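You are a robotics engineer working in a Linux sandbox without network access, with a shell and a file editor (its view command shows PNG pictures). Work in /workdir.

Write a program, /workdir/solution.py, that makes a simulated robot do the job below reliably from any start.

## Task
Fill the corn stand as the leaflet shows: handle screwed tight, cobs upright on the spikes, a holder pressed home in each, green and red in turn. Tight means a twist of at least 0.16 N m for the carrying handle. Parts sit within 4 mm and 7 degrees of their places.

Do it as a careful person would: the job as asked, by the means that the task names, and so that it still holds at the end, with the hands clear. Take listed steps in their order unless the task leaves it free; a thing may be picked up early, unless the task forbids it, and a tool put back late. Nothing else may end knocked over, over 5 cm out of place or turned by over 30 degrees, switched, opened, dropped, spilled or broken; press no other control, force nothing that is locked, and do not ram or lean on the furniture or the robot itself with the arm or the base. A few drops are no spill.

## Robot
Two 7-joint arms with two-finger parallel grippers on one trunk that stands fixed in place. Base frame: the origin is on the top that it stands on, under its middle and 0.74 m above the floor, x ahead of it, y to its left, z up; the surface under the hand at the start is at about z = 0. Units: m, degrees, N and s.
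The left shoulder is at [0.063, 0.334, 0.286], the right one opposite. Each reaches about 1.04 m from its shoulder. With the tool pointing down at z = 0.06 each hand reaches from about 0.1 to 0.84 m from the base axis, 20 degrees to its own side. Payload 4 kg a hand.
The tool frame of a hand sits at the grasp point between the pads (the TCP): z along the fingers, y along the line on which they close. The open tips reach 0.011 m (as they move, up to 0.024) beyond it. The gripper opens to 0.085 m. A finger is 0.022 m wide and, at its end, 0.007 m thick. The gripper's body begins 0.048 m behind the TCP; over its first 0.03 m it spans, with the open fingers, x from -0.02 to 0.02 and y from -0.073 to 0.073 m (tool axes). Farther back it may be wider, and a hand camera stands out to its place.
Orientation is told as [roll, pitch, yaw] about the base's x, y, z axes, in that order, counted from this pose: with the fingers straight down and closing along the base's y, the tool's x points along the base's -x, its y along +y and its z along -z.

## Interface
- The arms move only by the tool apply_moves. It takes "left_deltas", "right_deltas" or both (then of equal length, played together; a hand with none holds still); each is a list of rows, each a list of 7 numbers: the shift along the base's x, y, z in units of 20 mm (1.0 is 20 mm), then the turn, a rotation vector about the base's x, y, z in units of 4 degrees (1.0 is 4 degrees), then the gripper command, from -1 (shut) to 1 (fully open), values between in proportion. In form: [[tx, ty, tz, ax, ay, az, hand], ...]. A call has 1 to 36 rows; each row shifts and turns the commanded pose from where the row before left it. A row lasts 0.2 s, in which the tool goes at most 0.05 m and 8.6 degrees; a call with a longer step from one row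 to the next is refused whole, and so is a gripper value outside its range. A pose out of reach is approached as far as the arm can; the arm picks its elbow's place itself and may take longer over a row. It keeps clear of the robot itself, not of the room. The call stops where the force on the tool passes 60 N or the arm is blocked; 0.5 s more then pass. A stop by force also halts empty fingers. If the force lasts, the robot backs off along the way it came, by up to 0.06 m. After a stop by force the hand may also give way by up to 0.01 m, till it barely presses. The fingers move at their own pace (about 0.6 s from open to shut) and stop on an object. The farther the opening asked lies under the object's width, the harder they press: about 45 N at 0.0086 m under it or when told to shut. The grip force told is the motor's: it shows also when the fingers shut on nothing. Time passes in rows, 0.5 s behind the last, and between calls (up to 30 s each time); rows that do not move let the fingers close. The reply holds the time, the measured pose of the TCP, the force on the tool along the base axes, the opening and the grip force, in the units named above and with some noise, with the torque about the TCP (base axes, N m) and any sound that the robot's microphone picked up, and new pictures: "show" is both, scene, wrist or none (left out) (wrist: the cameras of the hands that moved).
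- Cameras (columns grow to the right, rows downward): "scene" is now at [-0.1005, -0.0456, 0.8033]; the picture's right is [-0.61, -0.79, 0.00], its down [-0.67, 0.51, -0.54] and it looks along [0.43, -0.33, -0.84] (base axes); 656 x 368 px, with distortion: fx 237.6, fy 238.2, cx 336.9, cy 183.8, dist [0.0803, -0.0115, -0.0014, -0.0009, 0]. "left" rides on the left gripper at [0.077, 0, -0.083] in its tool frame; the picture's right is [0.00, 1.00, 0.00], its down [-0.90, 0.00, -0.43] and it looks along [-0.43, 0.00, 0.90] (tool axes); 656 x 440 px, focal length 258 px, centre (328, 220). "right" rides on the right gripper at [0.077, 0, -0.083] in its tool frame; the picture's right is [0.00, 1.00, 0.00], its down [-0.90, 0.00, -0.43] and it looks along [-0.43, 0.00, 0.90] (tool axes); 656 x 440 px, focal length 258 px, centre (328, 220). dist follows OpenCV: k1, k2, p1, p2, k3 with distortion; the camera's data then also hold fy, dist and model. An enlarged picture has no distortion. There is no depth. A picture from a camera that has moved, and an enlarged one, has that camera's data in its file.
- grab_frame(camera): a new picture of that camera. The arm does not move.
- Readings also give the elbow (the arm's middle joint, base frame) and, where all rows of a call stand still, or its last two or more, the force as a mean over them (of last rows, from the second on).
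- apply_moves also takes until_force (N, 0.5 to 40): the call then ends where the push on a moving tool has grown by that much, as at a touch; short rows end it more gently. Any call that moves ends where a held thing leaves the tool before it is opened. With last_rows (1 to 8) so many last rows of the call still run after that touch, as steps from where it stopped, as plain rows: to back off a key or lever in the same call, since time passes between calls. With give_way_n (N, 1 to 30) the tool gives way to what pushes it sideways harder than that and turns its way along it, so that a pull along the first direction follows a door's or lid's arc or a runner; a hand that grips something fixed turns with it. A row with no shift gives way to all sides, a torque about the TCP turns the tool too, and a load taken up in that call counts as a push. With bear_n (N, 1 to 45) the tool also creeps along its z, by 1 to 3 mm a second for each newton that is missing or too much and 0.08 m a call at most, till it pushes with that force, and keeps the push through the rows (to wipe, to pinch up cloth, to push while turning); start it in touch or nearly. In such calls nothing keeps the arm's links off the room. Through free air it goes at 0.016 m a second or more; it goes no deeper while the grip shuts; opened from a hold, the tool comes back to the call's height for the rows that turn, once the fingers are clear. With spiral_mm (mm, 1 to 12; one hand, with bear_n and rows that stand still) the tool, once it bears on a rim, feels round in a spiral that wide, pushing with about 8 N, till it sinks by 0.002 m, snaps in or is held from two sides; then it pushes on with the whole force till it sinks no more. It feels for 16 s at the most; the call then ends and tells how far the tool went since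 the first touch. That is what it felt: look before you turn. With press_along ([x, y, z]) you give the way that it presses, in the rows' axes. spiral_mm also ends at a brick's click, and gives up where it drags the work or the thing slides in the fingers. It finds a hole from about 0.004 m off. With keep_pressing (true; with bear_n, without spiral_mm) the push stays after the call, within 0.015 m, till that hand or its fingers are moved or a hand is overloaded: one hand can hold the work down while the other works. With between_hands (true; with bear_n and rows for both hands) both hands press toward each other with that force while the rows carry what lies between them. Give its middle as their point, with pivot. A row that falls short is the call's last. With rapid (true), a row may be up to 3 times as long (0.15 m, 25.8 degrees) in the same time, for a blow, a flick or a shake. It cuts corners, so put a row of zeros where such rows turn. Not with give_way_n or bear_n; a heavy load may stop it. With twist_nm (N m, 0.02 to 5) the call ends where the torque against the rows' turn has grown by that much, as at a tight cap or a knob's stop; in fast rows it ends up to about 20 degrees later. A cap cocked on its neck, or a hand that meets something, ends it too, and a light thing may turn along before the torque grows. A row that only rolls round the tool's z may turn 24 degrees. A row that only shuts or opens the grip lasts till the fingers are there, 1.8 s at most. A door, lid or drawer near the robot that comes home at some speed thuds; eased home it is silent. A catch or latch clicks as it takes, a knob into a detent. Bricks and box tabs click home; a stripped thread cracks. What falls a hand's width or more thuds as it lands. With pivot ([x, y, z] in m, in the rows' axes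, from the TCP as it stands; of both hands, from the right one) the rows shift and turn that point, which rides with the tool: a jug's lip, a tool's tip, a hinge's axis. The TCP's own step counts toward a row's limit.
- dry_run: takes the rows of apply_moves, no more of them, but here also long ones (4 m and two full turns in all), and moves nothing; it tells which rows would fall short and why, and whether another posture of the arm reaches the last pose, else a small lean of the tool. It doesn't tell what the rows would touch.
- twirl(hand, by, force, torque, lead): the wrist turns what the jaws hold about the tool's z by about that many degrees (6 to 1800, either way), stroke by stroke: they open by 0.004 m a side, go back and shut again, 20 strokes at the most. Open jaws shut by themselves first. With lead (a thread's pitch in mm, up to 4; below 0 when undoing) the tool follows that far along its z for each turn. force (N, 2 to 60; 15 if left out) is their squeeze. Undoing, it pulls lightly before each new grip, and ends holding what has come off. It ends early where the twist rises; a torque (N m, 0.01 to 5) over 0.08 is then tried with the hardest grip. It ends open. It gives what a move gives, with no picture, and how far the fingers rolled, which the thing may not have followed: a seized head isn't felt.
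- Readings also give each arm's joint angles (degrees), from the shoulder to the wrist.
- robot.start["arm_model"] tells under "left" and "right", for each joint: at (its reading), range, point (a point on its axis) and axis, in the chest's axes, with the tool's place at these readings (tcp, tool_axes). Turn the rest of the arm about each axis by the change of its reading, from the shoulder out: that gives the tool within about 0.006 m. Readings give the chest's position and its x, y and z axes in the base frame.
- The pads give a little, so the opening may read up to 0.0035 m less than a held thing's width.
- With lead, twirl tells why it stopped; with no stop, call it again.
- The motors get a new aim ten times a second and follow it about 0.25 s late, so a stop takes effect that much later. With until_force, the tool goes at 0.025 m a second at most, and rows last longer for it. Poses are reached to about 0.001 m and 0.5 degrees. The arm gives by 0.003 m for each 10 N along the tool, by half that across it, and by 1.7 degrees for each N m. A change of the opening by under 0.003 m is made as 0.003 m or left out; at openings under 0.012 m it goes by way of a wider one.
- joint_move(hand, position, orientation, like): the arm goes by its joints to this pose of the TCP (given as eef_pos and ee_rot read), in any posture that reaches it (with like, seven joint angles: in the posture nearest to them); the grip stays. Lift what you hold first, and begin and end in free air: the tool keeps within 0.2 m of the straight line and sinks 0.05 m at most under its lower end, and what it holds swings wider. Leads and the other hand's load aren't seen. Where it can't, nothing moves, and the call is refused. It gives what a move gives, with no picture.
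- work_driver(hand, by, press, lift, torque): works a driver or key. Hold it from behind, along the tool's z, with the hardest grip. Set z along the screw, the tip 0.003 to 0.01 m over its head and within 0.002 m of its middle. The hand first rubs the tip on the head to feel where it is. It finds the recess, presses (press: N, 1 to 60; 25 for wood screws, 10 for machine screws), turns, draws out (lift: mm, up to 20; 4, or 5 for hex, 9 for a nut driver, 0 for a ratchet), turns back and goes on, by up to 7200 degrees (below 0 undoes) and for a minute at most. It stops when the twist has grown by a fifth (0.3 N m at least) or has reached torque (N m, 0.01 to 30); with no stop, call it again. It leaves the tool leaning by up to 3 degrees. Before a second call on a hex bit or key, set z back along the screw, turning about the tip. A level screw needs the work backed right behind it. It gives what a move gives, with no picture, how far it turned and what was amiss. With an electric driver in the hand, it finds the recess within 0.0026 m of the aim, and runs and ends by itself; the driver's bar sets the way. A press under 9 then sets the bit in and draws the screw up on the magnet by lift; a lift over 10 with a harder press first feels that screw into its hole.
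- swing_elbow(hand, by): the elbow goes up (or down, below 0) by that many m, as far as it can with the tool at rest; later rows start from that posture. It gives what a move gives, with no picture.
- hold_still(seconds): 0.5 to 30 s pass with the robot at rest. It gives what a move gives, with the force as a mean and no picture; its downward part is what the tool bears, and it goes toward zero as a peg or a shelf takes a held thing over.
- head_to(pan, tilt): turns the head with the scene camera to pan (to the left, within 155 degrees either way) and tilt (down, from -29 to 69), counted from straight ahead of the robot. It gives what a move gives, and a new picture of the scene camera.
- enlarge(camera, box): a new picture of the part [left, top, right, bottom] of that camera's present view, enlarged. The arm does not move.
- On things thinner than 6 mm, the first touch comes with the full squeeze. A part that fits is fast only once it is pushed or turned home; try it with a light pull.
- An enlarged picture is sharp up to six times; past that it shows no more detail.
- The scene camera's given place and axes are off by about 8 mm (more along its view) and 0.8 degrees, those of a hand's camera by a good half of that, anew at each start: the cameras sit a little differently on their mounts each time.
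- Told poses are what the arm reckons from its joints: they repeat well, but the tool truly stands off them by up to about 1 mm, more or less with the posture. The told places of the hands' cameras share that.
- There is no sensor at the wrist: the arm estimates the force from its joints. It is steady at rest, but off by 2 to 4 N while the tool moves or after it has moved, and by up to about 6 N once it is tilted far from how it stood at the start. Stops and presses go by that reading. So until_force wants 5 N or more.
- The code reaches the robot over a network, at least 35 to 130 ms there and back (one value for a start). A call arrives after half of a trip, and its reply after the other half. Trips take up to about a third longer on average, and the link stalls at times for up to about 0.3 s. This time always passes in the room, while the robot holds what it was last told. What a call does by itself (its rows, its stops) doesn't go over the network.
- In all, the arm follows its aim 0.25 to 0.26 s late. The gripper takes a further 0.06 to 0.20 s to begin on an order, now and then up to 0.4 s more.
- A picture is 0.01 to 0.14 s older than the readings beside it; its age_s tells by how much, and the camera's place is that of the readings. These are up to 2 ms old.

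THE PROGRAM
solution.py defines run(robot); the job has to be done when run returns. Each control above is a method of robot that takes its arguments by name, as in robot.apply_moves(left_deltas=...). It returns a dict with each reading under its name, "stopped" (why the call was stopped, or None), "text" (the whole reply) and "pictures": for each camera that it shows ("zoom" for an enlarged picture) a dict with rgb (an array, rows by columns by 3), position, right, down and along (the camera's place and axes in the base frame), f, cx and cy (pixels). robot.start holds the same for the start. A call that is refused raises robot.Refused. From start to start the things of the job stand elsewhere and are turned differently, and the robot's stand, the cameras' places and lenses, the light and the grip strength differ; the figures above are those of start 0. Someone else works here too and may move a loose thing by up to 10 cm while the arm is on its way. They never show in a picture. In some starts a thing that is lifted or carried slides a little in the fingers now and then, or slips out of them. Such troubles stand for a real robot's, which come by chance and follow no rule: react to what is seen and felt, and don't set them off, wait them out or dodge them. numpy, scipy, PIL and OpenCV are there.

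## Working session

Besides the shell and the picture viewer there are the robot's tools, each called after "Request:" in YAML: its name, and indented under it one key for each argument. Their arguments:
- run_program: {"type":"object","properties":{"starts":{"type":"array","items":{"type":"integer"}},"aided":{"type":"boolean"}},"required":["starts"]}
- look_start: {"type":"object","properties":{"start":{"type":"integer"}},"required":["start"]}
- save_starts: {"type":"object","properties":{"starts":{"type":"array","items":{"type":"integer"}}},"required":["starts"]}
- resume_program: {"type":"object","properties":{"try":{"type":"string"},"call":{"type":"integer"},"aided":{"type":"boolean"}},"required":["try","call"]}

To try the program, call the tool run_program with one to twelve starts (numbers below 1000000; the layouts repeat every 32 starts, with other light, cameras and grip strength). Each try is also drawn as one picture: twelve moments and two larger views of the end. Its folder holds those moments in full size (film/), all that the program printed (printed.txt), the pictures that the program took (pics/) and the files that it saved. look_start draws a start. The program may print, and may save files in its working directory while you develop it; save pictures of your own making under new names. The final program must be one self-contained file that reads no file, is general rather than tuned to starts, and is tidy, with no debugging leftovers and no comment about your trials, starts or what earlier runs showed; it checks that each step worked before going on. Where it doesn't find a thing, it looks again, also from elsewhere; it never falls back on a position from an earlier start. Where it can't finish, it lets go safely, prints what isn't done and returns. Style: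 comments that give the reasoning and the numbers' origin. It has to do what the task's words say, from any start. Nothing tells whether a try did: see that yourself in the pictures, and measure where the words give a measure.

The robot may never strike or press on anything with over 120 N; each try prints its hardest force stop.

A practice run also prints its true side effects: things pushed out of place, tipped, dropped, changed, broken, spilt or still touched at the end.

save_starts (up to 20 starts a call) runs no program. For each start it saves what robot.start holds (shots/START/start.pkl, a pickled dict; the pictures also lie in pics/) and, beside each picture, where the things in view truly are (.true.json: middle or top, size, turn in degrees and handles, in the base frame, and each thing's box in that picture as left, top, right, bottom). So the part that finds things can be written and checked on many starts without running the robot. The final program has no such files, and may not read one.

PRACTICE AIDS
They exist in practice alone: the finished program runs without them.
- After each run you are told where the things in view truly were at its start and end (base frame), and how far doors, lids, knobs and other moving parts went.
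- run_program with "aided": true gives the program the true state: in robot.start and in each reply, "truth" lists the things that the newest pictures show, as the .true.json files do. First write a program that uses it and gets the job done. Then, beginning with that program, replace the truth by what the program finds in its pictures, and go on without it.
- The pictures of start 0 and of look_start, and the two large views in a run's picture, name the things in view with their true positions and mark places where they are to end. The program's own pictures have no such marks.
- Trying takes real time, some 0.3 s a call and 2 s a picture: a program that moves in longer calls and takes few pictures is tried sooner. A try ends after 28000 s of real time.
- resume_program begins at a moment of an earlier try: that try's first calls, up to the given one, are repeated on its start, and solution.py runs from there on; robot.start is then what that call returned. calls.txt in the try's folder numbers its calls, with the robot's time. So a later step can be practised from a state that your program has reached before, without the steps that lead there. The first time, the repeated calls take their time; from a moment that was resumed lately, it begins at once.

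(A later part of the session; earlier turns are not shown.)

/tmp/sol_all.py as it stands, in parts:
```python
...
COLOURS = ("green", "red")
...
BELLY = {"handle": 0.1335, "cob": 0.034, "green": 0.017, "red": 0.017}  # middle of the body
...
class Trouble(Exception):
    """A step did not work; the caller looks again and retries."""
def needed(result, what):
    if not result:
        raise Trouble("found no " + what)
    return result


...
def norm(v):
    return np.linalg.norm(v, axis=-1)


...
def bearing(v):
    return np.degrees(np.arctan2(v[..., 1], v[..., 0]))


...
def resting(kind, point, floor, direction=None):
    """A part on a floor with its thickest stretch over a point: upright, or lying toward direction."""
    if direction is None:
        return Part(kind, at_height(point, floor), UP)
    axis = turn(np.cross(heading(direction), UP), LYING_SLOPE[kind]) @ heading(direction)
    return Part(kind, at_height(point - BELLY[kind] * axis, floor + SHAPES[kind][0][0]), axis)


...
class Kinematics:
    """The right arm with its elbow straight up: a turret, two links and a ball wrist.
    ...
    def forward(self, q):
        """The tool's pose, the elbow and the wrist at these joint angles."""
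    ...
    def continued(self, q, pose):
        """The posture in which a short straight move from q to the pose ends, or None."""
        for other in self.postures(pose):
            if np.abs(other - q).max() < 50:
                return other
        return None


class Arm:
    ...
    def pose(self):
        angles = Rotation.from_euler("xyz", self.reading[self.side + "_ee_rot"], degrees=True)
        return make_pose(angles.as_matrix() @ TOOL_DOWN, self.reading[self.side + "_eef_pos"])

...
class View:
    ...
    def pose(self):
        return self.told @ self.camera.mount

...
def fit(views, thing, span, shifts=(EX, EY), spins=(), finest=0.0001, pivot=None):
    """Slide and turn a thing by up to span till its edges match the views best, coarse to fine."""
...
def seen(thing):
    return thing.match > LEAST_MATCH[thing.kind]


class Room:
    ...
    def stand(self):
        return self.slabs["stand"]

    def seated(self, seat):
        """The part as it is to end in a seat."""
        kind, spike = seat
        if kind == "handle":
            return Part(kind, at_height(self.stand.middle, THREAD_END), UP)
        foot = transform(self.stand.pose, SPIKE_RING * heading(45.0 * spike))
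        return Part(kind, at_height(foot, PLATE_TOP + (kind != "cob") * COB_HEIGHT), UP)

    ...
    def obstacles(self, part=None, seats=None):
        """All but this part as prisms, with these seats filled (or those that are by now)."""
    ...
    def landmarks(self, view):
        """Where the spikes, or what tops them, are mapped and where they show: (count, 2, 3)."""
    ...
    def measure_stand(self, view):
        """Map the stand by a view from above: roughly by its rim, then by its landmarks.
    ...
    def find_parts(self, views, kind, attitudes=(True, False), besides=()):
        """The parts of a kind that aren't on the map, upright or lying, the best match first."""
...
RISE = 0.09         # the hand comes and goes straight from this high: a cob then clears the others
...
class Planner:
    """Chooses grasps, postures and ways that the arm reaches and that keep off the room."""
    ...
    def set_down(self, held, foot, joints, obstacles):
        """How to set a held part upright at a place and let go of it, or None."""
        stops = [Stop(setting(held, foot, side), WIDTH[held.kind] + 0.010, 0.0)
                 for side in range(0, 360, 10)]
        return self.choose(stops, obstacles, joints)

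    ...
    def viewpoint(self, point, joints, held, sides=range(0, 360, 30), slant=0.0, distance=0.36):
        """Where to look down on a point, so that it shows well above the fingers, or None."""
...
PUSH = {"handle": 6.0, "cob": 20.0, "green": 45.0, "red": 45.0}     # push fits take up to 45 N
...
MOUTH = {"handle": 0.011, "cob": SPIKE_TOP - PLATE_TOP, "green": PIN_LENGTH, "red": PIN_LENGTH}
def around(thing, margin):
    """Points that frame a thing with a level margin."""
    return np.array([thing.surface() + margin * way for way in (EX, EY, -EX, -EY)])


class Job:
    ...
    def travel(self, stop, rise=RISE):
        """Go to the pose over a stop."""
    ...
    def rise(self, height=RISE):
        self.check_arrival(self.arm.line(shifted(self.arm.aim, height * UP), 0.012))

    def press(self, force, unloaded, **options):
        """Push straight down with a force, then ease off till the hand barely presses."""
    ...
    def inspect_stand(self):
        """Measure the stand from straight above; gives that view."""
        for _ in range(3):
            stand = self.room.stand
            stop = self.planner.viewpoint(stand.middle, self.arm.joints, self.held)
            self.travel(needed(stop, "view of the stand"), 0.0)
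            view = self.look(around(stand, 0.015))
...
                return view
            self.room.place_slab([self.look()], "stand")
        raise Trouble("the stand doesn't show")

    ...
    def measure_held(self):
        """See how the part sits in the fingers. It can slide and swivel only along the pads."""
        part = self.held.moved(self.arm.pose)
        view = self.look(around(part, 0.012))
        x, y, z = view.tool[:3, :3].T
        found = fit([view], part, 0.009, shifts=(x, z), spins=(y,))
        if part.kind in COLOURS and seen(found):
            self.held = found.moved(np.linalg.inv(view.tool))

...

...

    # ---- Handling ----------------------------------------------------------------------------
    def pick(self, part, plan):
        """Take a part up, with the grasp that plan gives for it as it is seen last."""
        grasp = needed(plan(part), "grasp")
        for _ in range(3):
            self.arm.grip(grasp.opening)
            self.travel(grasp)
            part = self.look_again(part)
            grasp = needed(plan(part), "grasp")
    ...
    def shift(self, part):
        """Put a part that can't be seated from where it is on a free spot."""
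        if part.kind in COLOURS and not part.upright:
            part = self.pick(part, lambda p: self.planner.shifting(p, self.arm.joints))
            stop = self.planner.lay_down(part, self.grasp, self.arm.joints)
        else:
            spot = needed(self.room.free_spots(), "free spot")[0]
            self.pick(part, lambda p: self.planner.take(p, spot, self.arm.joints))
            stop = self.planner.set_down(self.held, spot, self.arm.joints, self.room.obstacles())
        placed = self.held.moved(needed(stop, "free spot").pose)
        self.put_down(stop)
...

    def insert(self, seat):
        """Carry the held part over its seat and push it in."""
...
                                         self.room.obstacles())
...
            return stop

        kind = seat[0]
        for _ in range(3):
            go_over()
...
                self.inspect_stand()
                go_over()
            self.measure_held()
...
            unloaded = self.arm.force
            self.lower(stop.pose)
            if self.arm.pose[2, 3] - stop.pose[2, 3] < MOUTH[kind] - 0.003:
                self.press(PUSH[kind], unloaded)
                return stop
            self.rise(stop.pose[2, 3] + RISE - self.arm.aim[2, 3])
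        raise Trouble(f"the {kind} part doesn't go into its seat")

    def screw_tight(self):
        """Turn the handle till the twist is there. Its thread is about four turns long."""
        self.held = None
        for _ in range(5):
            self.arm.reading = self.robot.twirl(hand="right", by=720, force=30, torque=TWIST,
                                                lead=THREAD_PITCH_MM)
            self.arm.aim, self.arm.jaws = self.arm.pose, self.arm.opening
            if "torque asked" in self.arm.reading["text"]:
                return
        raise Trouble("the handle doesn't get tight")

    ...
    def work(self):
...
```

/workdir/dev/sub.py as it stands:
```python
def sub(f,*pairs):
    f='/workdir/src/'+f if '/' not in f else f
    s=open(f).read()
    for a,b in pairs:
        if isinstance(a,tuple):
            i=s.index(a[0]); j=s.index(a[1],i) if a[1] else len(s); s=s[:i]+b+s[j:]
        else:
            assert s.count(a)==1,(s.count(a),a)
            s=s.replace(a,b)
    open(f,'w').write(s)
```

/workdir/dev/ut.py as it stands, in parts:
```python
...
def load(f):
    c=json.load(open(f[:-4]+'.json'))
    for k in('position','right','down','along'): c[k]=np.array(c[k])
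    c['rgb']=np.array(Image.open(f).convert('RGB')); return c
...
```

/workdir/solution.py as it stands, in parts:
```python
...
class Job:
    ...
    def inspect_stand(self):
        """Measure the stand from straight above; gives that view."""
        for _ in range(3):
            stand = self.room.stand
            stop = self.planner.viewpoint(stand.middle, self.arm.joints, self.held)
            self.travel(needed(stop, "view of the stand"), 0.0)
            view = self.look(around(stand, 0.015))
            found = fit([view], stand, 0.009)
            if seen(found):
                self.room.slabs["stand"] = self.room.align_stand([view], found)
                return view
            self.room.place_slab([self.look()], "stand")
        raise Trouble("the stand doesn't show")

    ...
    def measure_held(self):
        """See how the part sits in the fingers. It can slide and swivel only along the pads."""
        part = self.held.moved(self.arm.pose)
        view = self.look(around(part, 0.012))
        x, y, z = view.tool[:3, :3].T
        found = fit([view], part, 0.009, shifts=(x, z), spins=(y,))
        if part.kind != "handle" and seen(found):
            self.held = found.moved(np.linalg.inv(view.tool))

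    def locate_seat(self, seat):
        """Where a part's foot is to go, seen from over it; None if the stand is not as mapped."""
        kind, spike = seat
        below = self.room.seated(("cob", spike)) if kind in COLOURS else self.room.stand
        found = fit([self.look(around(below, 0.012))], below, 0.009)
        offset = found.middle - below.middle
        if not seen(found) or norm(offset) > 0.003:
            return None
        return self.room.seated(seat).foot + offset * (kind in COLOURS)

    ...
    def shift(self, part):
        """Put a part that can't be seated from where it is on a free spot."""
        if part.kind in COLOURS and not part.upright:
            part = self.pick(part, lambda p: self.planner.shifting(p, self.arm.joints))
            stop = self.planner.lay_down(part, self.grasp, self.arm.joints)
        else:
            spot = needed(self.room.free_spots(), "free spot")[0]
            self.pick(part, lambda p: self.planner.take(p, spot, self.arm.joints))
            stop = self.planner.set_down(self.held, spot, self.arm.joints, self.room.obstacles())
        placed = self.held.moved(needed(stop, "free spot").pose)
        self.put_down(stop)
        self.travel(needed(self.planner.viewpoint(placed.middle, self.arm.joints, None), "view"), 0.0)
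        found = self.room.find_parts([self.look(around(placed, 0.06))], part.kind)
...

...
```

```bash
cd /workdir/dev; cat > t_plan.py <<'E'
from rl import *
from multiprocessing import Pool
import sol_all,types
ST=pickle.load(open('/workdir/shots/0/start.pkl','rb')); K=Kinematics(ST); D=pickle.load(open('rooms.pkl','rb'))
class FArm:
    def __init__(s): s.joints=np.array([0,4,0,85,0,81,0.]); s.aim=s.pose=K.forward(s.joints)[0]; s.opening=s.jaws=.085; s.force=np.zeros(3); s.t=0; s.legs=0
    def grip(s,o): s.jaws=o; s.opening=o if o else max(s.opening-.016,.015)
    def line(s,g,*a,**k):
        q=K.continued(s.joints,g)
        if q is not None: s.joints=q
        s.aim=s.pose=g
    def rows(s,*a,**k): pass
    def swing(s,g,q): s.t+=1+np.abs(q-s.joints).max()/20; s.legs+=1; s.joints=q; s.aim=s.pose=g
class F(Job):
    def __init__(s,R):
        s.room=R; s.kinematics=K; s.planner=Planner(K,R); s.arm=FArm(); s.held=None; s.o=[]; s.robot=types.SimpleNamespace(Refused=KeyError)
    def look_again(s,p): return p
    def look(s,*a): return None
    def stand_in_place(s): return True
    def measure_held(s): pass
    def screw_tight(s,*a): pass
    def start_thread(s,*a): return True
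    def shows_seated(s,*a): return True
    def inspect_stand(s): s.travel(needed(s.planner.viewpoint(s.room.stand.middle,s.arm.joints,s.held),'view'),0.)
    def lower(s,g): s.arm.line(g); return False
    def find_near(s,p): s.room.loose.append(resting(p.kind,p.foot+BELLY[p.kind]*p.axis,0,None if p.upright else bearing(p.axis))); s.o.append('SHIFT(%.0f)'%s.grasp.cost)
    def insert(s,seat):
        st=Job.insert(s,seat); s.o.append('%s%d:%d/%.0f'%(seat[0][0],seat[1],round(np.degrees(np.arctan2(s.held.axis[0],-s.held.axis[2]))),st.cost)); return st
    def map_room(s): pass
    def press_home(s,*a): pass
    def finish(s,*a): pass
    def park_left_arm(s): pass
    def persist(s,f,*a):
        try: f(*a)
        except Trouble as e:
            s.o.append('!!%s %s!!'%(a,e)); s.held=None
            if a and a[0] not in s.room.filled: s.room.filled.append(a[0])
def one(k):
    J=F(D[k]); t=time.time(); J.work(); print(k,'cpu %.0f t %.0f'%(time.time()-t,J.arm.t),' '.join(o for o in J.o if not o.endswith(':0/0')),flush=True)
if __name__=='__main__': Pool(2).map(one,[int(a) for a in sys.argv[1:]] or sorted(D),1)
E
python - <<'E'
from sub import sub
sub('f_job.py',(('            found = fit([view], stand, 0.009)','            self.room.place_slab'),'''            if self.room.measure_stand(view):
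                return view
'''),
(('    def locate_seat','    # ---- Handling'),'''    def stand_in_place(self):
        """Whether the stand shows where it is mapped, as far as it can be seen from here."""
        pairs = self.room.landmarks(self.look(around(self.room.stand, 0.03)))
        return np.sum(norm(pairs[:, 0] - pairs[:, 1]) < 0.0025) > len(pairs) / 2

    def find_near(self, part):
        """Put a part on the map that is about here."""
        self.travel(needed(self.planner.viewpoint(part.middle, self.arm.joints, None), "view"), 0.0)
        found = self.room.find_parts([self.look(around(part, 0.06))], part.kind, [part.upright])
        self.room.loose.append(needed(found, "part where it was put down")[0])

'''),
(('        self.travel(needed(self.planner.viewpoint(placed','    def insert'),'''        self.find_near(placed)

'''),
(('    def insert','    def screw_tight'),'''    def insert(self, seat):
        """Carry the held part over its seat and push it in."""
        def go_over():
            stop = self.planner.set_down(self.held, self.room.seated(seat).foot, self.arm.joints,
                                         self.room.obstacles())
            self.travel(needed(stop, "way into the seat"))
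            return stop

        kind = seat[0]
        for _ in range(3):
            go_over()
            if not self.stand_in_place():
                self.inspect_stand()
                go_over()
            self.measure_held()
            stop = go_over()
            unloaded = self.arm.force
            self.lower(stop.pose)
            if self.arm.pose[2, 3] - stop.pose[2, 3] < MOUTH[kind] - 0.003:
                self.press(PUSH[kind], unloaded)
                return stop
            self.rise(stop.pose[2, 3] + RISE - self.arm.aim[2, 3])
        raise Trouble(f"the {kind} part doesn't go into its seat")

'''),('if part.kind != "handle" and seen(found):','if part.kind in COLOURS and seen(found):'))
E
python t_plan.py
```

```text
1 cpu 31 t 339 c3:0/1 c1:-20/0 c6:-20/0 c7:-20/0 SHIFT(2) c0:20/2 r3:67/0 g4:67/0 g2:67/0 g0:72/1 SHIFT(0) r1:67/0 SHIFT(4) r7:67/0 g6:87/4 !!(('red', 5),) found no red part!!
0 cpu 36 t 275 !!() no clear way for the arm!! c4:-35/1 c3:-20/0 c5:0/1 c0:-20/2 g4:67/0 SHIFT(0) r3:67/0 SHIFT(0) !!(('red', 5),) no clear way for the arm!! SHIFT(1) !!(('red', 7),) no clear way for the arm!! g6:67/0 g0:62/0 SHIFT(7) !!(('red', 1),) no clear way for the arm!! !!(('green', 2),) found no grasp!!
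2 cpu 31 t 362 SHIFT(0) SHIFT(7) c5:-20/0 c4:50/3 c3:-20/1 c2:0/1 c0:-20/2 g4:67/0 r3:67/0 r5:67/0 g0:67/0 r1:67/0 g2:67/1 !!(('red', 7),) no clear way for the arm!! g6:67/0
3 cpu 35 t 318 SHIFT(0) c3:0/1 c6:-20/0 c7:-20/0 c0:-20/2 r3:67/0 g4:67/0 g2:67/0 !!(('red', 1),) no clear way for the arm!! r7:67/0 g6:87/3 SHIFT(0) r5:67/0
4 cpu 39 t 330 SHIFT(0) c5:-20/0 c4:50/2 c3:-20/1 c2:0/1 c0:-20/2 g4:67/0 r3:67/0 r5:67/0 g0:67/0 SHIFT(0) g2:67/0 SHIFT(0) !!(('red', 7),) no clear way for the arm!! SHIFT(0) g6:67/0
5 cpu 31 t 299 SHIFT(1) c2:-35/1 c3:0/1 c1:0/1 c4:-20/0 c0:-20/0 c5:-20/0 c7:-35/0 SHIFT(3) c6:-20/2 r3:67/0 g4:67/0 !!(('green', 2),) no clear way for the arm!! r5:87/2 !!(('red', 1),) no clear way for the arm!! g6:72/1 SHIFT(5) !!(('red', 7),) no clear way for the arm!! g0:87/3
6 cpu 35 t 331 SHIFT(0) c3:0/1 c0:-20/0 c7:-20/0 c6:-20/2 r3:67/0 g2:67/0 g4:87/1 SHIFT(0) g6:67/1 r5:67/0 SHIFT(1) r7:67/0 !!(('green', 0),) found no grasp!! SHIFT(0) r1:67/0
7 cpu 34 t 331 SHIFT(0) SHIFT(0) c3:0/1 c6:-20/0 c7:-20/0 c0:-20/2 r3:67/0 g4:67/0 g2:67/0 !!(('green', 0),) no clear way for the arm!! r1:67/0 r7:82/3 g6:82/1 r5:87/1
8 cpu 31 t 318 h0:0/1 SHIFT(0) SHIFT(8) c6:-20/0 c5:-20/2 SHIFT(1) !!(('cob', 4),) found no grasp!! c3:35/1 c2:-20/0 c1:0/1 c7:-20/0 c0:-20/2 r3:62/1 g4:67/1 !!(('red', 5),) no clear way for the arm!! !!(('red', 1),) no clear way for the arm!! g2:20/0 !!(('green', 0),) no clear way for the arm!! SHIFT(4) !!(('red', 7),) no clear way for the arm!! g6:52/0
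9 cpu 38 t 331 SHIFT(8) c3:0/1 c6:-20/0 c7:-20/0 c0:-20/2 r3:67/1 g4:67/0 g2:67/0 g0:62/1 r1:67/0 r7:72/1 SHIFT(0) g6:67/1 r5:87/1
11 cpu 42 t 354 SHIFT(1) SHIFT(0) SHIFT(0) c3:0/1 c6:-20/0 c7:-20/0 c0:-20/2 r3:67/0 g4:67/0 g2:67/0 g0:67/0 r1:67/0 r7:67/0 SHIFT(4) g6:67/1 SHIFT(0) r5:67/0
12 cpu 37 t 338 SHIFT(0) c5:-20/0 SHIFT(1) !!(('cob', 4),) found no grasp!! c3:35/1 c2:-20/0 c6:0/1 c7:0/1 c0:20/2 g4:67/0 r3:67/0 r5:67/0 !!(('red', 1),) no clear way for the arm!! g2:77/1 g0:77/1 SHIFT(1) !!(('red', 7),) no clear way for the arm!! !!(('green', 6),) no clear way for the arm!!
14 cpu 25 t 280 SHIFT(0) c4:62/0 c1:-20/0 c5:-20/0 c0:-35/0 c7:42/0 !!(('cob', 6),) found no cob part!! r3:67/0 g2:67/0 g4:67/0 g6:67/0 r5:67/0 r7:72/1 !!(('green', 0),) found no green part!! !!(('red', 1),) found no red part!!
13 cpu 34 t 317 c3:0/1 c6:-20/0 c7:-20/0 c0:-20/2 r3:67/0 g4:67/0 g2:67/0 g0:67/0 r1:77/1 r7:82/3 SHIFT(0) g6:67/1 SHIFT(0) r5:67/1
15 cpu 28 t 288 c5:-20/0 c4:50/3 c3:-20/1 c2:0/1 c6:0/1 c0:-20/2 g4:67/0 r3:72/1 !!(('red', 5),) found no grasp!! !!(('red', 7),) found no grasp!! g6:77/1 g0:77/1 !!(('red', 1),) found no grasp!! SHIFT(9) g2:72/1
17 cpu 38 t 338 c5:-20/0 c4:50/3 c3:-20/1 c2:0/1 c0:-20/2 !!(('green', 4),) no clear way for the arm!! r3:67/0 r5:67/0 SHIFT(0) r7:67/0 g6:72/1 g0:62/0 SHIFT(5) r1:67/0 SHIFT(9) g2:62/1
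19 cpu 37 t 376 SHIFT(6) c5:-20/0 c4:50/2 c3:-20/1 c2:0/1 c0:-20/2 g4:67/0 r3:67/0 r5:67/0 g0:72/1 r1:67/0 SHIFT(2) g2:67/0 SHIFT(0) !!(('red', 7),) no clear way for the arm!! SHIFT(0) !!(('green', 6),) no clear way for the arm!!
30 cpu 40 t 283 SHIFT(1) SHIFT(2) c5:-20/0 c4:50/2 c3:-20/1 c2:0/1 c0:-20/2 g4:67/0 r3:67/0 !!(('red', 5),) no clear way for the arm!! !!(('green', 0),) no clear way for the arm!! g2:67/0 !!(('red', 7),) found no grasp!! !!(('green', 6),) no clear way for the arm!!
```

```bash
cd /workdir && ls && ls dev runs && cat mk.sh && wc -l src/*.py && cat src/a_head.py src/b_arm.py
```

```text
dev
mk.sh
pics
runs
shots
solution.py
src
start0
stats.py
dev:
base.py
cal0.npy
cal0.py
cal013.pkl
collect1.py
collect2.py
lg.sh
lib.py
mont.py
mos.py
rl.py
rooms.pkl
sub.py
t_ba.py
t_cal.py
t_cal2.py
t_dim.py
t_held.py
t_hh.py
t_jm.py
t_plan.py
t_rooms.py
t_s2.py
t_scen.py
t_st.py
t_survey.py
ut.py
wrap.py
x_jm.py
x_stud.py

runs:
003_start0
004_start0
005_start0
006_start0
007_start0
008_start0
009_start0
010_start0
011_start0
012_start0
012_start1
012_start11
012_start12
012_start13
012_start17
012_start19
012_start3
012_start30
012_start4
012_start5
012_start8
013_start32
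013_start34
013_start37
013_start38
013_start39
013_start40
013_start41
013_start46
013_start47
013_start62
014_start34
014_start39
015_start32
015_start34
015_start37
015_start39
015_start40
015_start62
016_start39
016_start62
017_start39
#!/bin/bash
cd /workdir; cat src/[a-f]_*.py dev/wrap.py "$@" > solution.py; python -c "import solution"
  263 src/a_head.py
  174 src/b_arm.py
  223 src/c_camera.py
  315 src/d_room.py
  239 src/e_plan.py
  376 src/f_job.py
 1590 total
"""Fill the corn stand: screw in the handle, set eight cobs on the spikes, press a holder into each.

The right arm does all the work, seen through its own hand camera; the left one is parked.

1. Survey the top, calibrate the hand camera on the stand's spikes, and map the parts and what
   the arm must keep off (walls, leaflets, tray, block).
2. Move each part in the same way: look, plan grasp and seat together, look again from just over
   it, lift, measure how it sits in the fingers and where the seat is, press it in, look at the
   result. A part that is lost or has moved is searched for and taken again.
3. Holders lie on their sides. They are taken with the hand leaning one way and pressed in with
   it leaning the other way; one that lies awkwardly is first laid down on a free spot.

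Units are m, degrees and N. A pose is a 4 x 4 matrix in the base frame.
"""
import itertools
from collections import namedtuple
from dataclasses import dataclass, replace
from functools import cached_property, lru_cache

import cv2
import numpy as np
from scipy import ndimage
from scipy.optimize import least_squares
from scipy.spatial.transform import Rotation

# ---------------------------------------------------------------------------------------------
# The kit. Its sizes are measured in enlarged pictures. Each part is a body of revolution, given
# as (radius, height over its foot); a holder's foot is the underside of its flange.
# ---------------------------------------------------------------------------------------------
HOLDER_SHAPE = ((0.0108, 0.0), (0.0108, 0.003), (0.0066, 0.005), (0.0078, 0.012),
                (0.0078, 0.029), (0.0035, 0.0343))
SHAPES = {
    "handle": ((0.011, 0.0), (0.011, 0.013), (0.006, 0.019), (0.006, 0.113), (0.009, 0.113),
               (0.0157, 0.121), (0.0157, 0.146), (0.009, 0.153)),
    "cob": ((0.0225, 0.0), (0.0198, 0.0667), (0.0122, 0.068)),
    "green": HOLDER_SHAPE,
    "red": HOLDER_SHAPE,
}
COLOURS = ("green", "red")
CORE_RADIUS, COB_HEIGHT = SHAPES["cob"][-1]     # the core is the pale disc round a cob's bore
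PIN_LENGTH = 0.016
PLATE_TOP, RIM_INSIDE = 0.008, 0.1072
SPIKE_RING, SPIKE_TOP = 0.078, 0.039
THREAD_START, THREAD_END, THREAD_PITCH_MM = 0.021, 0.016, 1.25   # heights of the handle's foot
PEG_OFFSET = 0.05           # the handle's peg, from the middle of the block
BELLY = {"handle": 0.1335, "cob": 0.034, "green": 0.017, "red": 0.017}  # middle of the body
LYING_SLOPE = {"handle": 2.0, "cob": -2.0, "green": -7.0, "red": -7.0}   # from foot to top

# The larger things are rectangles of these half sizes, grown by a radius, with the heights of
# their edges and floors. A leaflet stands at 60 degrees, hence its slant.
Form = namedtuple("Form", "half radius height floor slant", defaults=[0.0])
FORMS = {
    "stand": Form((0.0, 0.0), 0.110, 0.014, PLATE_TOP),
    "tray": Form((0.110, 0.082), 0.025, 0.014, 0.004),
    "block": Form((0.090, 0.100), 0.0, 0.024, 0.024),
    "leaflet": Form((0.001, 0.210), 0.0, 0.260, 0.0, slant=0.577),
}

UP = np.array([0.0, 0.0, 1.0])
EX, EY = np.array([1.0, 0.0, 0.0]), np.array([0.0, 1.0, 0.0])
TOOL_DOWN = np.diag([-1.0, 1.0, -1.0])      # the tool's axes at roll = pitch = yaw = 0


class Trouble(Exception):
    """A step did not work; the caller looks again and retries."""


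def needed(result, what):
    if not result:
        raise Trouble("found no " + what)
    return result


# ---------------------------------------------------------------------------------------------
# Geometry
# ---------------------------------------------------------------------------------------------
def norm(v):
    return np.linalg.norm(v, axis=-1)


def unit(v):
    return v / np.maximum(norm(v), 1e-12)[..., None]


def heading(degrees):
    a = np.radians(degrees)
    return np.stack([np.cos(a), np.sin(a), np.zeros_like(a)], axis=-1)


def bearing(v):
    return np.degrees(np.arctan2(v[..., 1], v[..., 0]))


def wrap(degrees, period=360.0):
    return (degrees + period / 2) % period - period / 2


def angle_between(a, b):
    return np.degrees(np.arccos(np.clip(a @ b, -1.0, 1.0)))


def turn(axis, degrees):
    return cv2.Rodrigues(np.asarray(axis, float) * np.radians(degrees))[0]


def at_height(point, z):
    return np.array([point[0], point[1], z])


def make_pose(rotation, position):
    pose = np.eye(4)
    pose[:3, :3], pose[:3, 3] = rotation, position
    return pose


def turn_about(point, rotation, shift):
    """The motion that turns things about a point and shifts them."""
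    return make_pose(rotation, point + shift - rotation @ point)


def transform(pose, points):
    return points @ pose[:3, :3].T + pose[:3, 3]


def shifted(pose, offset):
    return make_pose(pose[:3, :3], pose[:3, 3] + offset)


def difference(a, b):
    """The shift and the rotation vector (degrees) that lead from pose a to pose b."""
    rotation = Rotation.from_matrix(b[:3, :3] @ a[:3, :3].T)
    return b[:3, 3] - a[:3, 3], rotation.as_rotvec(degrees=True)


def leaning(camera_side, lean=0.0):
    """Tool axes with the camera toward that bearing and the fingers swung up toward it by lean."""
    return turn(UP, camera_side + 180.0) @ turn(EY, lean) @ TOOL_DOWN


def rings(shape, foot, axis, count=24):
    """Points round each circle of a body of revolution: (circles, count, 3)."""
    u = unit(np.cross(axis, EX if abs(axis[0]) < 0.7 else EY))
    spokes = heading(np.arange(count) * 360.0 / count) @ np.array([u, np.cross(axis, u), axis])
    return np.array([foot + height * axis + radius * spokes for radius, height in shape])


@dataclass(eq=False)
class Part:
    kind: str
    foot: np.ndarray
    axis: np.ndarray            # from the foot to the top
    match: float = 0.0          # how well its outline fitted the picture, 0 to 1

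    @property
    def shape(self):
        return SHAPES[self.kind]

    @property
    def top(self):
        return self.foot + self.shape[-1][1] * self.axis

    @property
    def middle(self):
        return (self.foot + self.top) / 2

    @property
    def nose(self):
        """The end that meets the seat first."""
        return self.foot - (PIN_LENGTH if self.kind in COLOURS else 0.0) * self.axis

    @property
    def radius(self):
        return max(radius for radius, _ in self.shape)

    @property
    def upright(self):
        return self.axis[2] > 0.8

    def moved(self, pose):
        return replace(self, foot=transform(pose, self.foot), axis=pose[:3, :3] @ self.axis)

    def surface(self):
        return rings(self.shape, self.foot, self.axis)

    def points(self):
        radii, heights = np.transpose(self.shape)
        levels = np.linspace(0.0, heights[-1], 8)
        shape = zip(np.interp(levels, heights, radii), levels)
        return np.vstack([rings(shape, self.foot, self.axis, 12).reshape(-1, 3), self.nose])

    def prism(self):
        span = self.top - self.nose
        height = max(self.top[2], self.foot[2]) + self.radius * norm(self.axis[:2])
        return prism((self.top + self.nose) / 2, height, self.radius,
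                     (norm(span[:2]) / 2, 0.0), bearing(span))


@dataclass(eq=False)
class Slab:
    """The stand, the cobs' tray, the handle's block or a leaflet."""
    kind: str
    pose: np.ndarray
    match: float = 0.0

    @property
    def middle(self):
        return self.pose[:3, 3]

    def moved(self, pose):
        return replace(self, pose=pose @ self.pose)

    def surface(self):
        form = FORMS[self.kind]
        spokes = heading(np.arange(1.5, 360.0, 3.0))
        edge = np.sign(spokes) * (*form.half, 0.0) + form.radius * spokes
        return transform(self.pose, np.array([edge, edge + form.height * (UP + form.slant * EX)]))

    def prism(self, height=None):
        form = FORMS[self.kind]
        return prism(self.middle, height or form.height, form.radius, form.half,
                     bearing(self.pose[:3, 0]), form.slant)

    def covers(self, point, margin=0.0):
        return footprint_distance(self.prism(), point).item() < -margin


def resting(kind, point, floor, direction=None):
    """A part on a floor with its thickest stretch over a point: upright, or lying toward direction."""
    if direction is None:
        return Part(kind, at_height(point, floor), UP)
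    axis = turn(np.cross(heading(direction), UP), LYING_SLOPE[kind]) @ heading(direction)
    return Part(kind, at_height(point - BELLY[kind] * axis, floor + SHAPES[kind][0][0]), axis)


def prism(centre, height, radius=0.0, half=(0.0, 0.0), yaw=0.0, slant=0.0):
    """An obstacle that stands on the top: a rectangle grown by a radius, up to a height.

    It leans along its first axis by slant for each unit of height.
    """
    return np.array([centre[0], centre[1], *heading(yaw)[:2], *half, radius, slant, height])


def footprint_distance(prisms, points):
    """Signed level distance of each point from each prism's outline: (prisms, points)."""
    x, y, cos, sin, half_u, half_v, radius, slant, _ = np.reshape(prisms, (-1, 9)).T[:, :, None]
    px, py, pz = np.reshape(points, (-1, 3)).T
    u = np.abs((px - x) * cos + (py - y) * sin - slant * pz) - half_u
    v = np.abs((py - y) * cos - (px - x) * sin) - half_v
    return corner_distance(u, v) - radius


def prism_distance(prisms, points):
    """Signed distance of each point from each prism: (prisms, points)."""
    above = np.reshape(points, (-1, 3))[:, 2] - np.reshape(prisms, (-1, 9))[:, 8:]
    return corner_distance(footprint_distance(prisms, points), above)


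def corner_distance(u, v):
    """Signed distance from the quadrant in which u and v are both negative."""
    outside = np.sqrt(np.maximum(u, 0) ** 2 + np.maximum(v, 0) ** 2)
    return outside + np.minimum(np.maximum(u, v), 0)


# ---------------------------------------------------------------------------------------------
# The hand and the arm
# ---------------------------------------------------------------------------------------------
FULLY_OPEN = 0.085
PAD_HALF = 0.011
CAMERA_AT = np.array([0.077, 0.0, -0.083])      # nominal, in the tool frame


def tip_reach(opening):
    """How far the tips reach past the TCP: they ride on 57.5 mm links, 11 mm when fully open."""
    return np.sqrt(0.0575 ** 2 - (opening / 2 - 0.0055) ** 2) - 0.033


def hand_solids(opening):
    """The hand as convex solids in the tool frame, measured in side views of the other hand.

    Each solid lies between two rectangles, given as (x from, x to, y from, y to, z).
    """
    gap, tip = opening / 2, tip_reach(opening)

    def box(x0, x1, y0, y1, z0, z1):
        return (x0, x1, y0, y1, z0), (x0, x1, y0, y1, z1)

    finger = [
        box(-PAD_HALF, PAD_HALF, gap, gap + 0.007, tip, tip - 0.038),
        box(-PAD_HALF, PAD_HALF, gap + 0.002, gap + 0.0135, tip - 0.005, tip - 0.040),
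        box(-0.0145, 0.0145, gap + 0.001, gap + 0.032, tip - 0.040, tip - 0.058),
        ((-0.02, 0.02, gap + 0.001, gap + 0.015, tip - 0.044), (-0.02, 0.02, 0.006, 0.02, -0.08)),
        ((-0.016, 0.016, gap + 0.015, gap + 0.034, tip - 0.044),
         (-0.018, 0.018, 0.048, 0.066 + gap / 6, -0.065)),
        box(-0.018, 0.018, 0.040, 0.066 + gap / 6, -0.065, -0.092),
    ]
    mirrored = [tuple((x0, x1, -y1, -y0, z) for x0, x1, y0, y1, z in solid) for solid in finger]
    return finger + mirrored + [
        ((-0.02, 0.02, -0.022, 0.022, -0.047), (-0.02, 0.02, -0.048, 0.048, -0.080)),  # palm
        box(-0.056, -0.030, -0.020, 0.020, -0.077, -0.117),     # box on the back of the hand
        box(0.062, 0.099, -0.015, 0.015, -0.079, -0.116),       # camera
        box(0.035, 0.081, -0.047, 0.047, -0.137, -0.161),       # ledge over the camera
    ]


def solid_points(solid, spacing):
    """Points on the surface of one of the hand's solids."""
    near, far = np.array(solid)
    sizes = near[1] - near[0], near[3] - near[2], near[4] - far[4]
    steps = [np.linspace(0, 1, int(np.ceil(size / spacing)) + 1) for size in sizes]
    grid = np.array(list(itertools.product(*steps)))
    u, v, w = grid[((grid == 0) | (grid == 1)).any(axis=1)].T
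    x0, x1, y0, y1, z = (near + w[:, None] * (far - near)).T
    return np.stack([x0 + u * (x1 - x0), y0 + v * (y1 - y0), z], axis=1)


@lru_cache(maxsize=None)
def hand_points(opening_mm):
    """The hand's surface, sampled closely enough that no part or spike fits between the points."""
    solids = [solid_points(solid, 0.012) for solid in hand_solids(opening_mm / 1000)]
    barrel = [(0.039, -back) for back in np.arange(0.095, 0.25, 0.02)]
    return np.vstack(solids + [rings(barrel, np.zeros(3), UP, 16).reshape(-1, 3)])


class Kinematics:
    """The right arm with its elbow straight up: a turret, two links and a ball wrist.

    The joints' sideways offsets cancel to about 1 mm, which is ample for choosing postures.
    """

    def __init__(self, start):
        model = start["arm_model"]["right"]
        points, axes = np.array(model["point"]), np.array(model["axis"])
        self.shoulder = at_height(points[0], points[1][2]) + start["chest position"]
        self.upper = abs((points[3] - points[1]) @ axes[2])
        self.fore = abs((points[5] - points[3]) @ axes[4])
        self.hand = abs((model["tcp"] - points[5]) @ axes[6])
        # Keep off the stops: the arm's own choice of elbow differs by a few degrees.
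        margin = np.array([10.0, 5.0, 0.0, 3.0, 10.0, 5.0, 10.0])
        self.low, self.high = np.transpose(model["range"]) + [margin, -margin]
        self.low[3] = 20.0      # a straighter elbow follows a line badly

    def forward(self, q):
        """The tool's pose, the elbow and the wrist at these joint angles."""
        upper = turn(UP, q[0]) @ turn(EY, q[1])
        fore = upper @ turn(UP, -q[2]) @ turn(EY, q[3])
        tool = fore @ turn(UP, -q[4]) @ turn(EY, q[5]) @ turn(UP, 180.0 - q[6])
        elbow = self.shoulder + self.upper * upper[:, 2]
        wrist = elbow + self.fore * fore[:, 2]
        return make_pose(tool, wrist + self.hand * tool[:, 2]), elbow, wrist

    def postures(self, pose):
        """The joint angles that reach a pose: at most two, with the wrist bent either way."""
        wrist = pose[:3, 3] - self.hand * pose[:3, 2] - self.shoulder
        cos = (wrist @ wrist - self.upper ** 2 - self.fore ** 2) / (2 * self.upper * self.fore)
        if abs(cos) >= 1:
            return []
        bend = np.arccos(cos)
        inner = np.arctan2(self.fore * np.sin(bend), self.upper + self.fore * cos)
        pan = bearing(wrist)
        lift, bend = np.degrees([np.arctan2(norm(wrist[:2]), wrist[2]) - inner, bend])
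        rest = (turn(UP, pan) @ turn(EY, lift + bend)).T @ pose[:3, :3]
        roll, pitch = -bearing(rest[:, 2]), angle_between(rest[:, 2], UP)
        spin = bearing(rest[2])
        both = wrap(np.array([[pan, lift, 0.0, bend, roll, pitch, spin],
                              [pan, lift, 0.0, bend, roll + 180, -pitch, spin + 180]]))
        return [q for q in both if np.all((q >= self.low) & (q <= self.high))]

    def continued(self, q, pose):
        """The posture in which a short straight move from q to the pose ends, or None."""
        for other in self.postures(pose):
            if np.abs(other - q).max() < 50:
                return other
        return None


class Arm:
    """Motion commands for one hand. It keeps the commanded pose, since rows add to that."""

    def __init__(self, robot, side):
        self.robot, self.side = robot, side
        self.reading = robot.start
        self.aim = self.pose
        self.jaws = self.opening

    @property
    def pose(self):
        angles = Rotation.from_euler("xyz", self.reading[self.side + "_ee_rot"], degrees=True)
        return make_pose(angles.as_matrix() @ TOOL_DOWN, self.reading[self.side + "_eef_pos"])

    @property
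    def joints(self):
        return np.array(self.reading[self.side + "_joint angles"])

    @property
    def opening(self):
        return self.reading[self.side + "_opening"]

    @property
    def force(self):
        return np.array(self.reading[self.side + "_ft_force"])

    def rows(self, shift, spin, count, **options):
        """Play equal rows that make up a shift and a turn; gives why they stopped, if they did."""
        grip = np.clip(2 * self.jaws / FULLY_OPEN - 1, -1, 1)
        row = [float(v) for v in (*(shift / count / 0.02), *(spin / count / 4), grip)]
        self.reading = self.robot.apply_moves(**{self.side + "_deltas": [row] * count}, **options)
        return self.reading["stopped"]

    def line(self, goal, step=0.03, **options):
        """Go straight to a pose, by step a row; gives why the arm stopped short, if it did."""
        shift, spin = difference(self.aim, goal)
        count = int(np.clip(np.ceil(max(norm(shift) / step, norm(spin) / 8.0)), 1, 36))
        stopped = self.rows(shift, spin, count, **options)
        if not stopped:
            self.aim = goal
        elif "row's line" in stopped:
            way = unit(shift)
            self.aim = shifted(goal, way * (difference(goal, self.pose)[0] @ way))
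        else:
            self.aim = self.pose
        return stopped

    def grip(self, opening):
        self.jaws = opening
        self.rows(np.zeros(3), np.zeros(3), 1)

    def swing(self, goal, posture):
        """Go to a pose by the joints; gives why the arm stopped short, if it did."""
        # A hair's turn keeps a level tool off the pole of the roll, pitch, yaw angles.
        angles = Rotation.from_matrix(goal[:3, :3] @ turn(EY, 1e-3) @ TOOL_DOWN)
        self.reading = self.robot.joint_move(
            hand=self.side, position=goal[:3, 3].tolist(),
            orientation=angles.as_euler("xyz", degrees=True).tolist(), like=posture.tolist())
        self.aim = self.pose if self.reading["stopped"] else goal
        return self.reading["stopped"]
```

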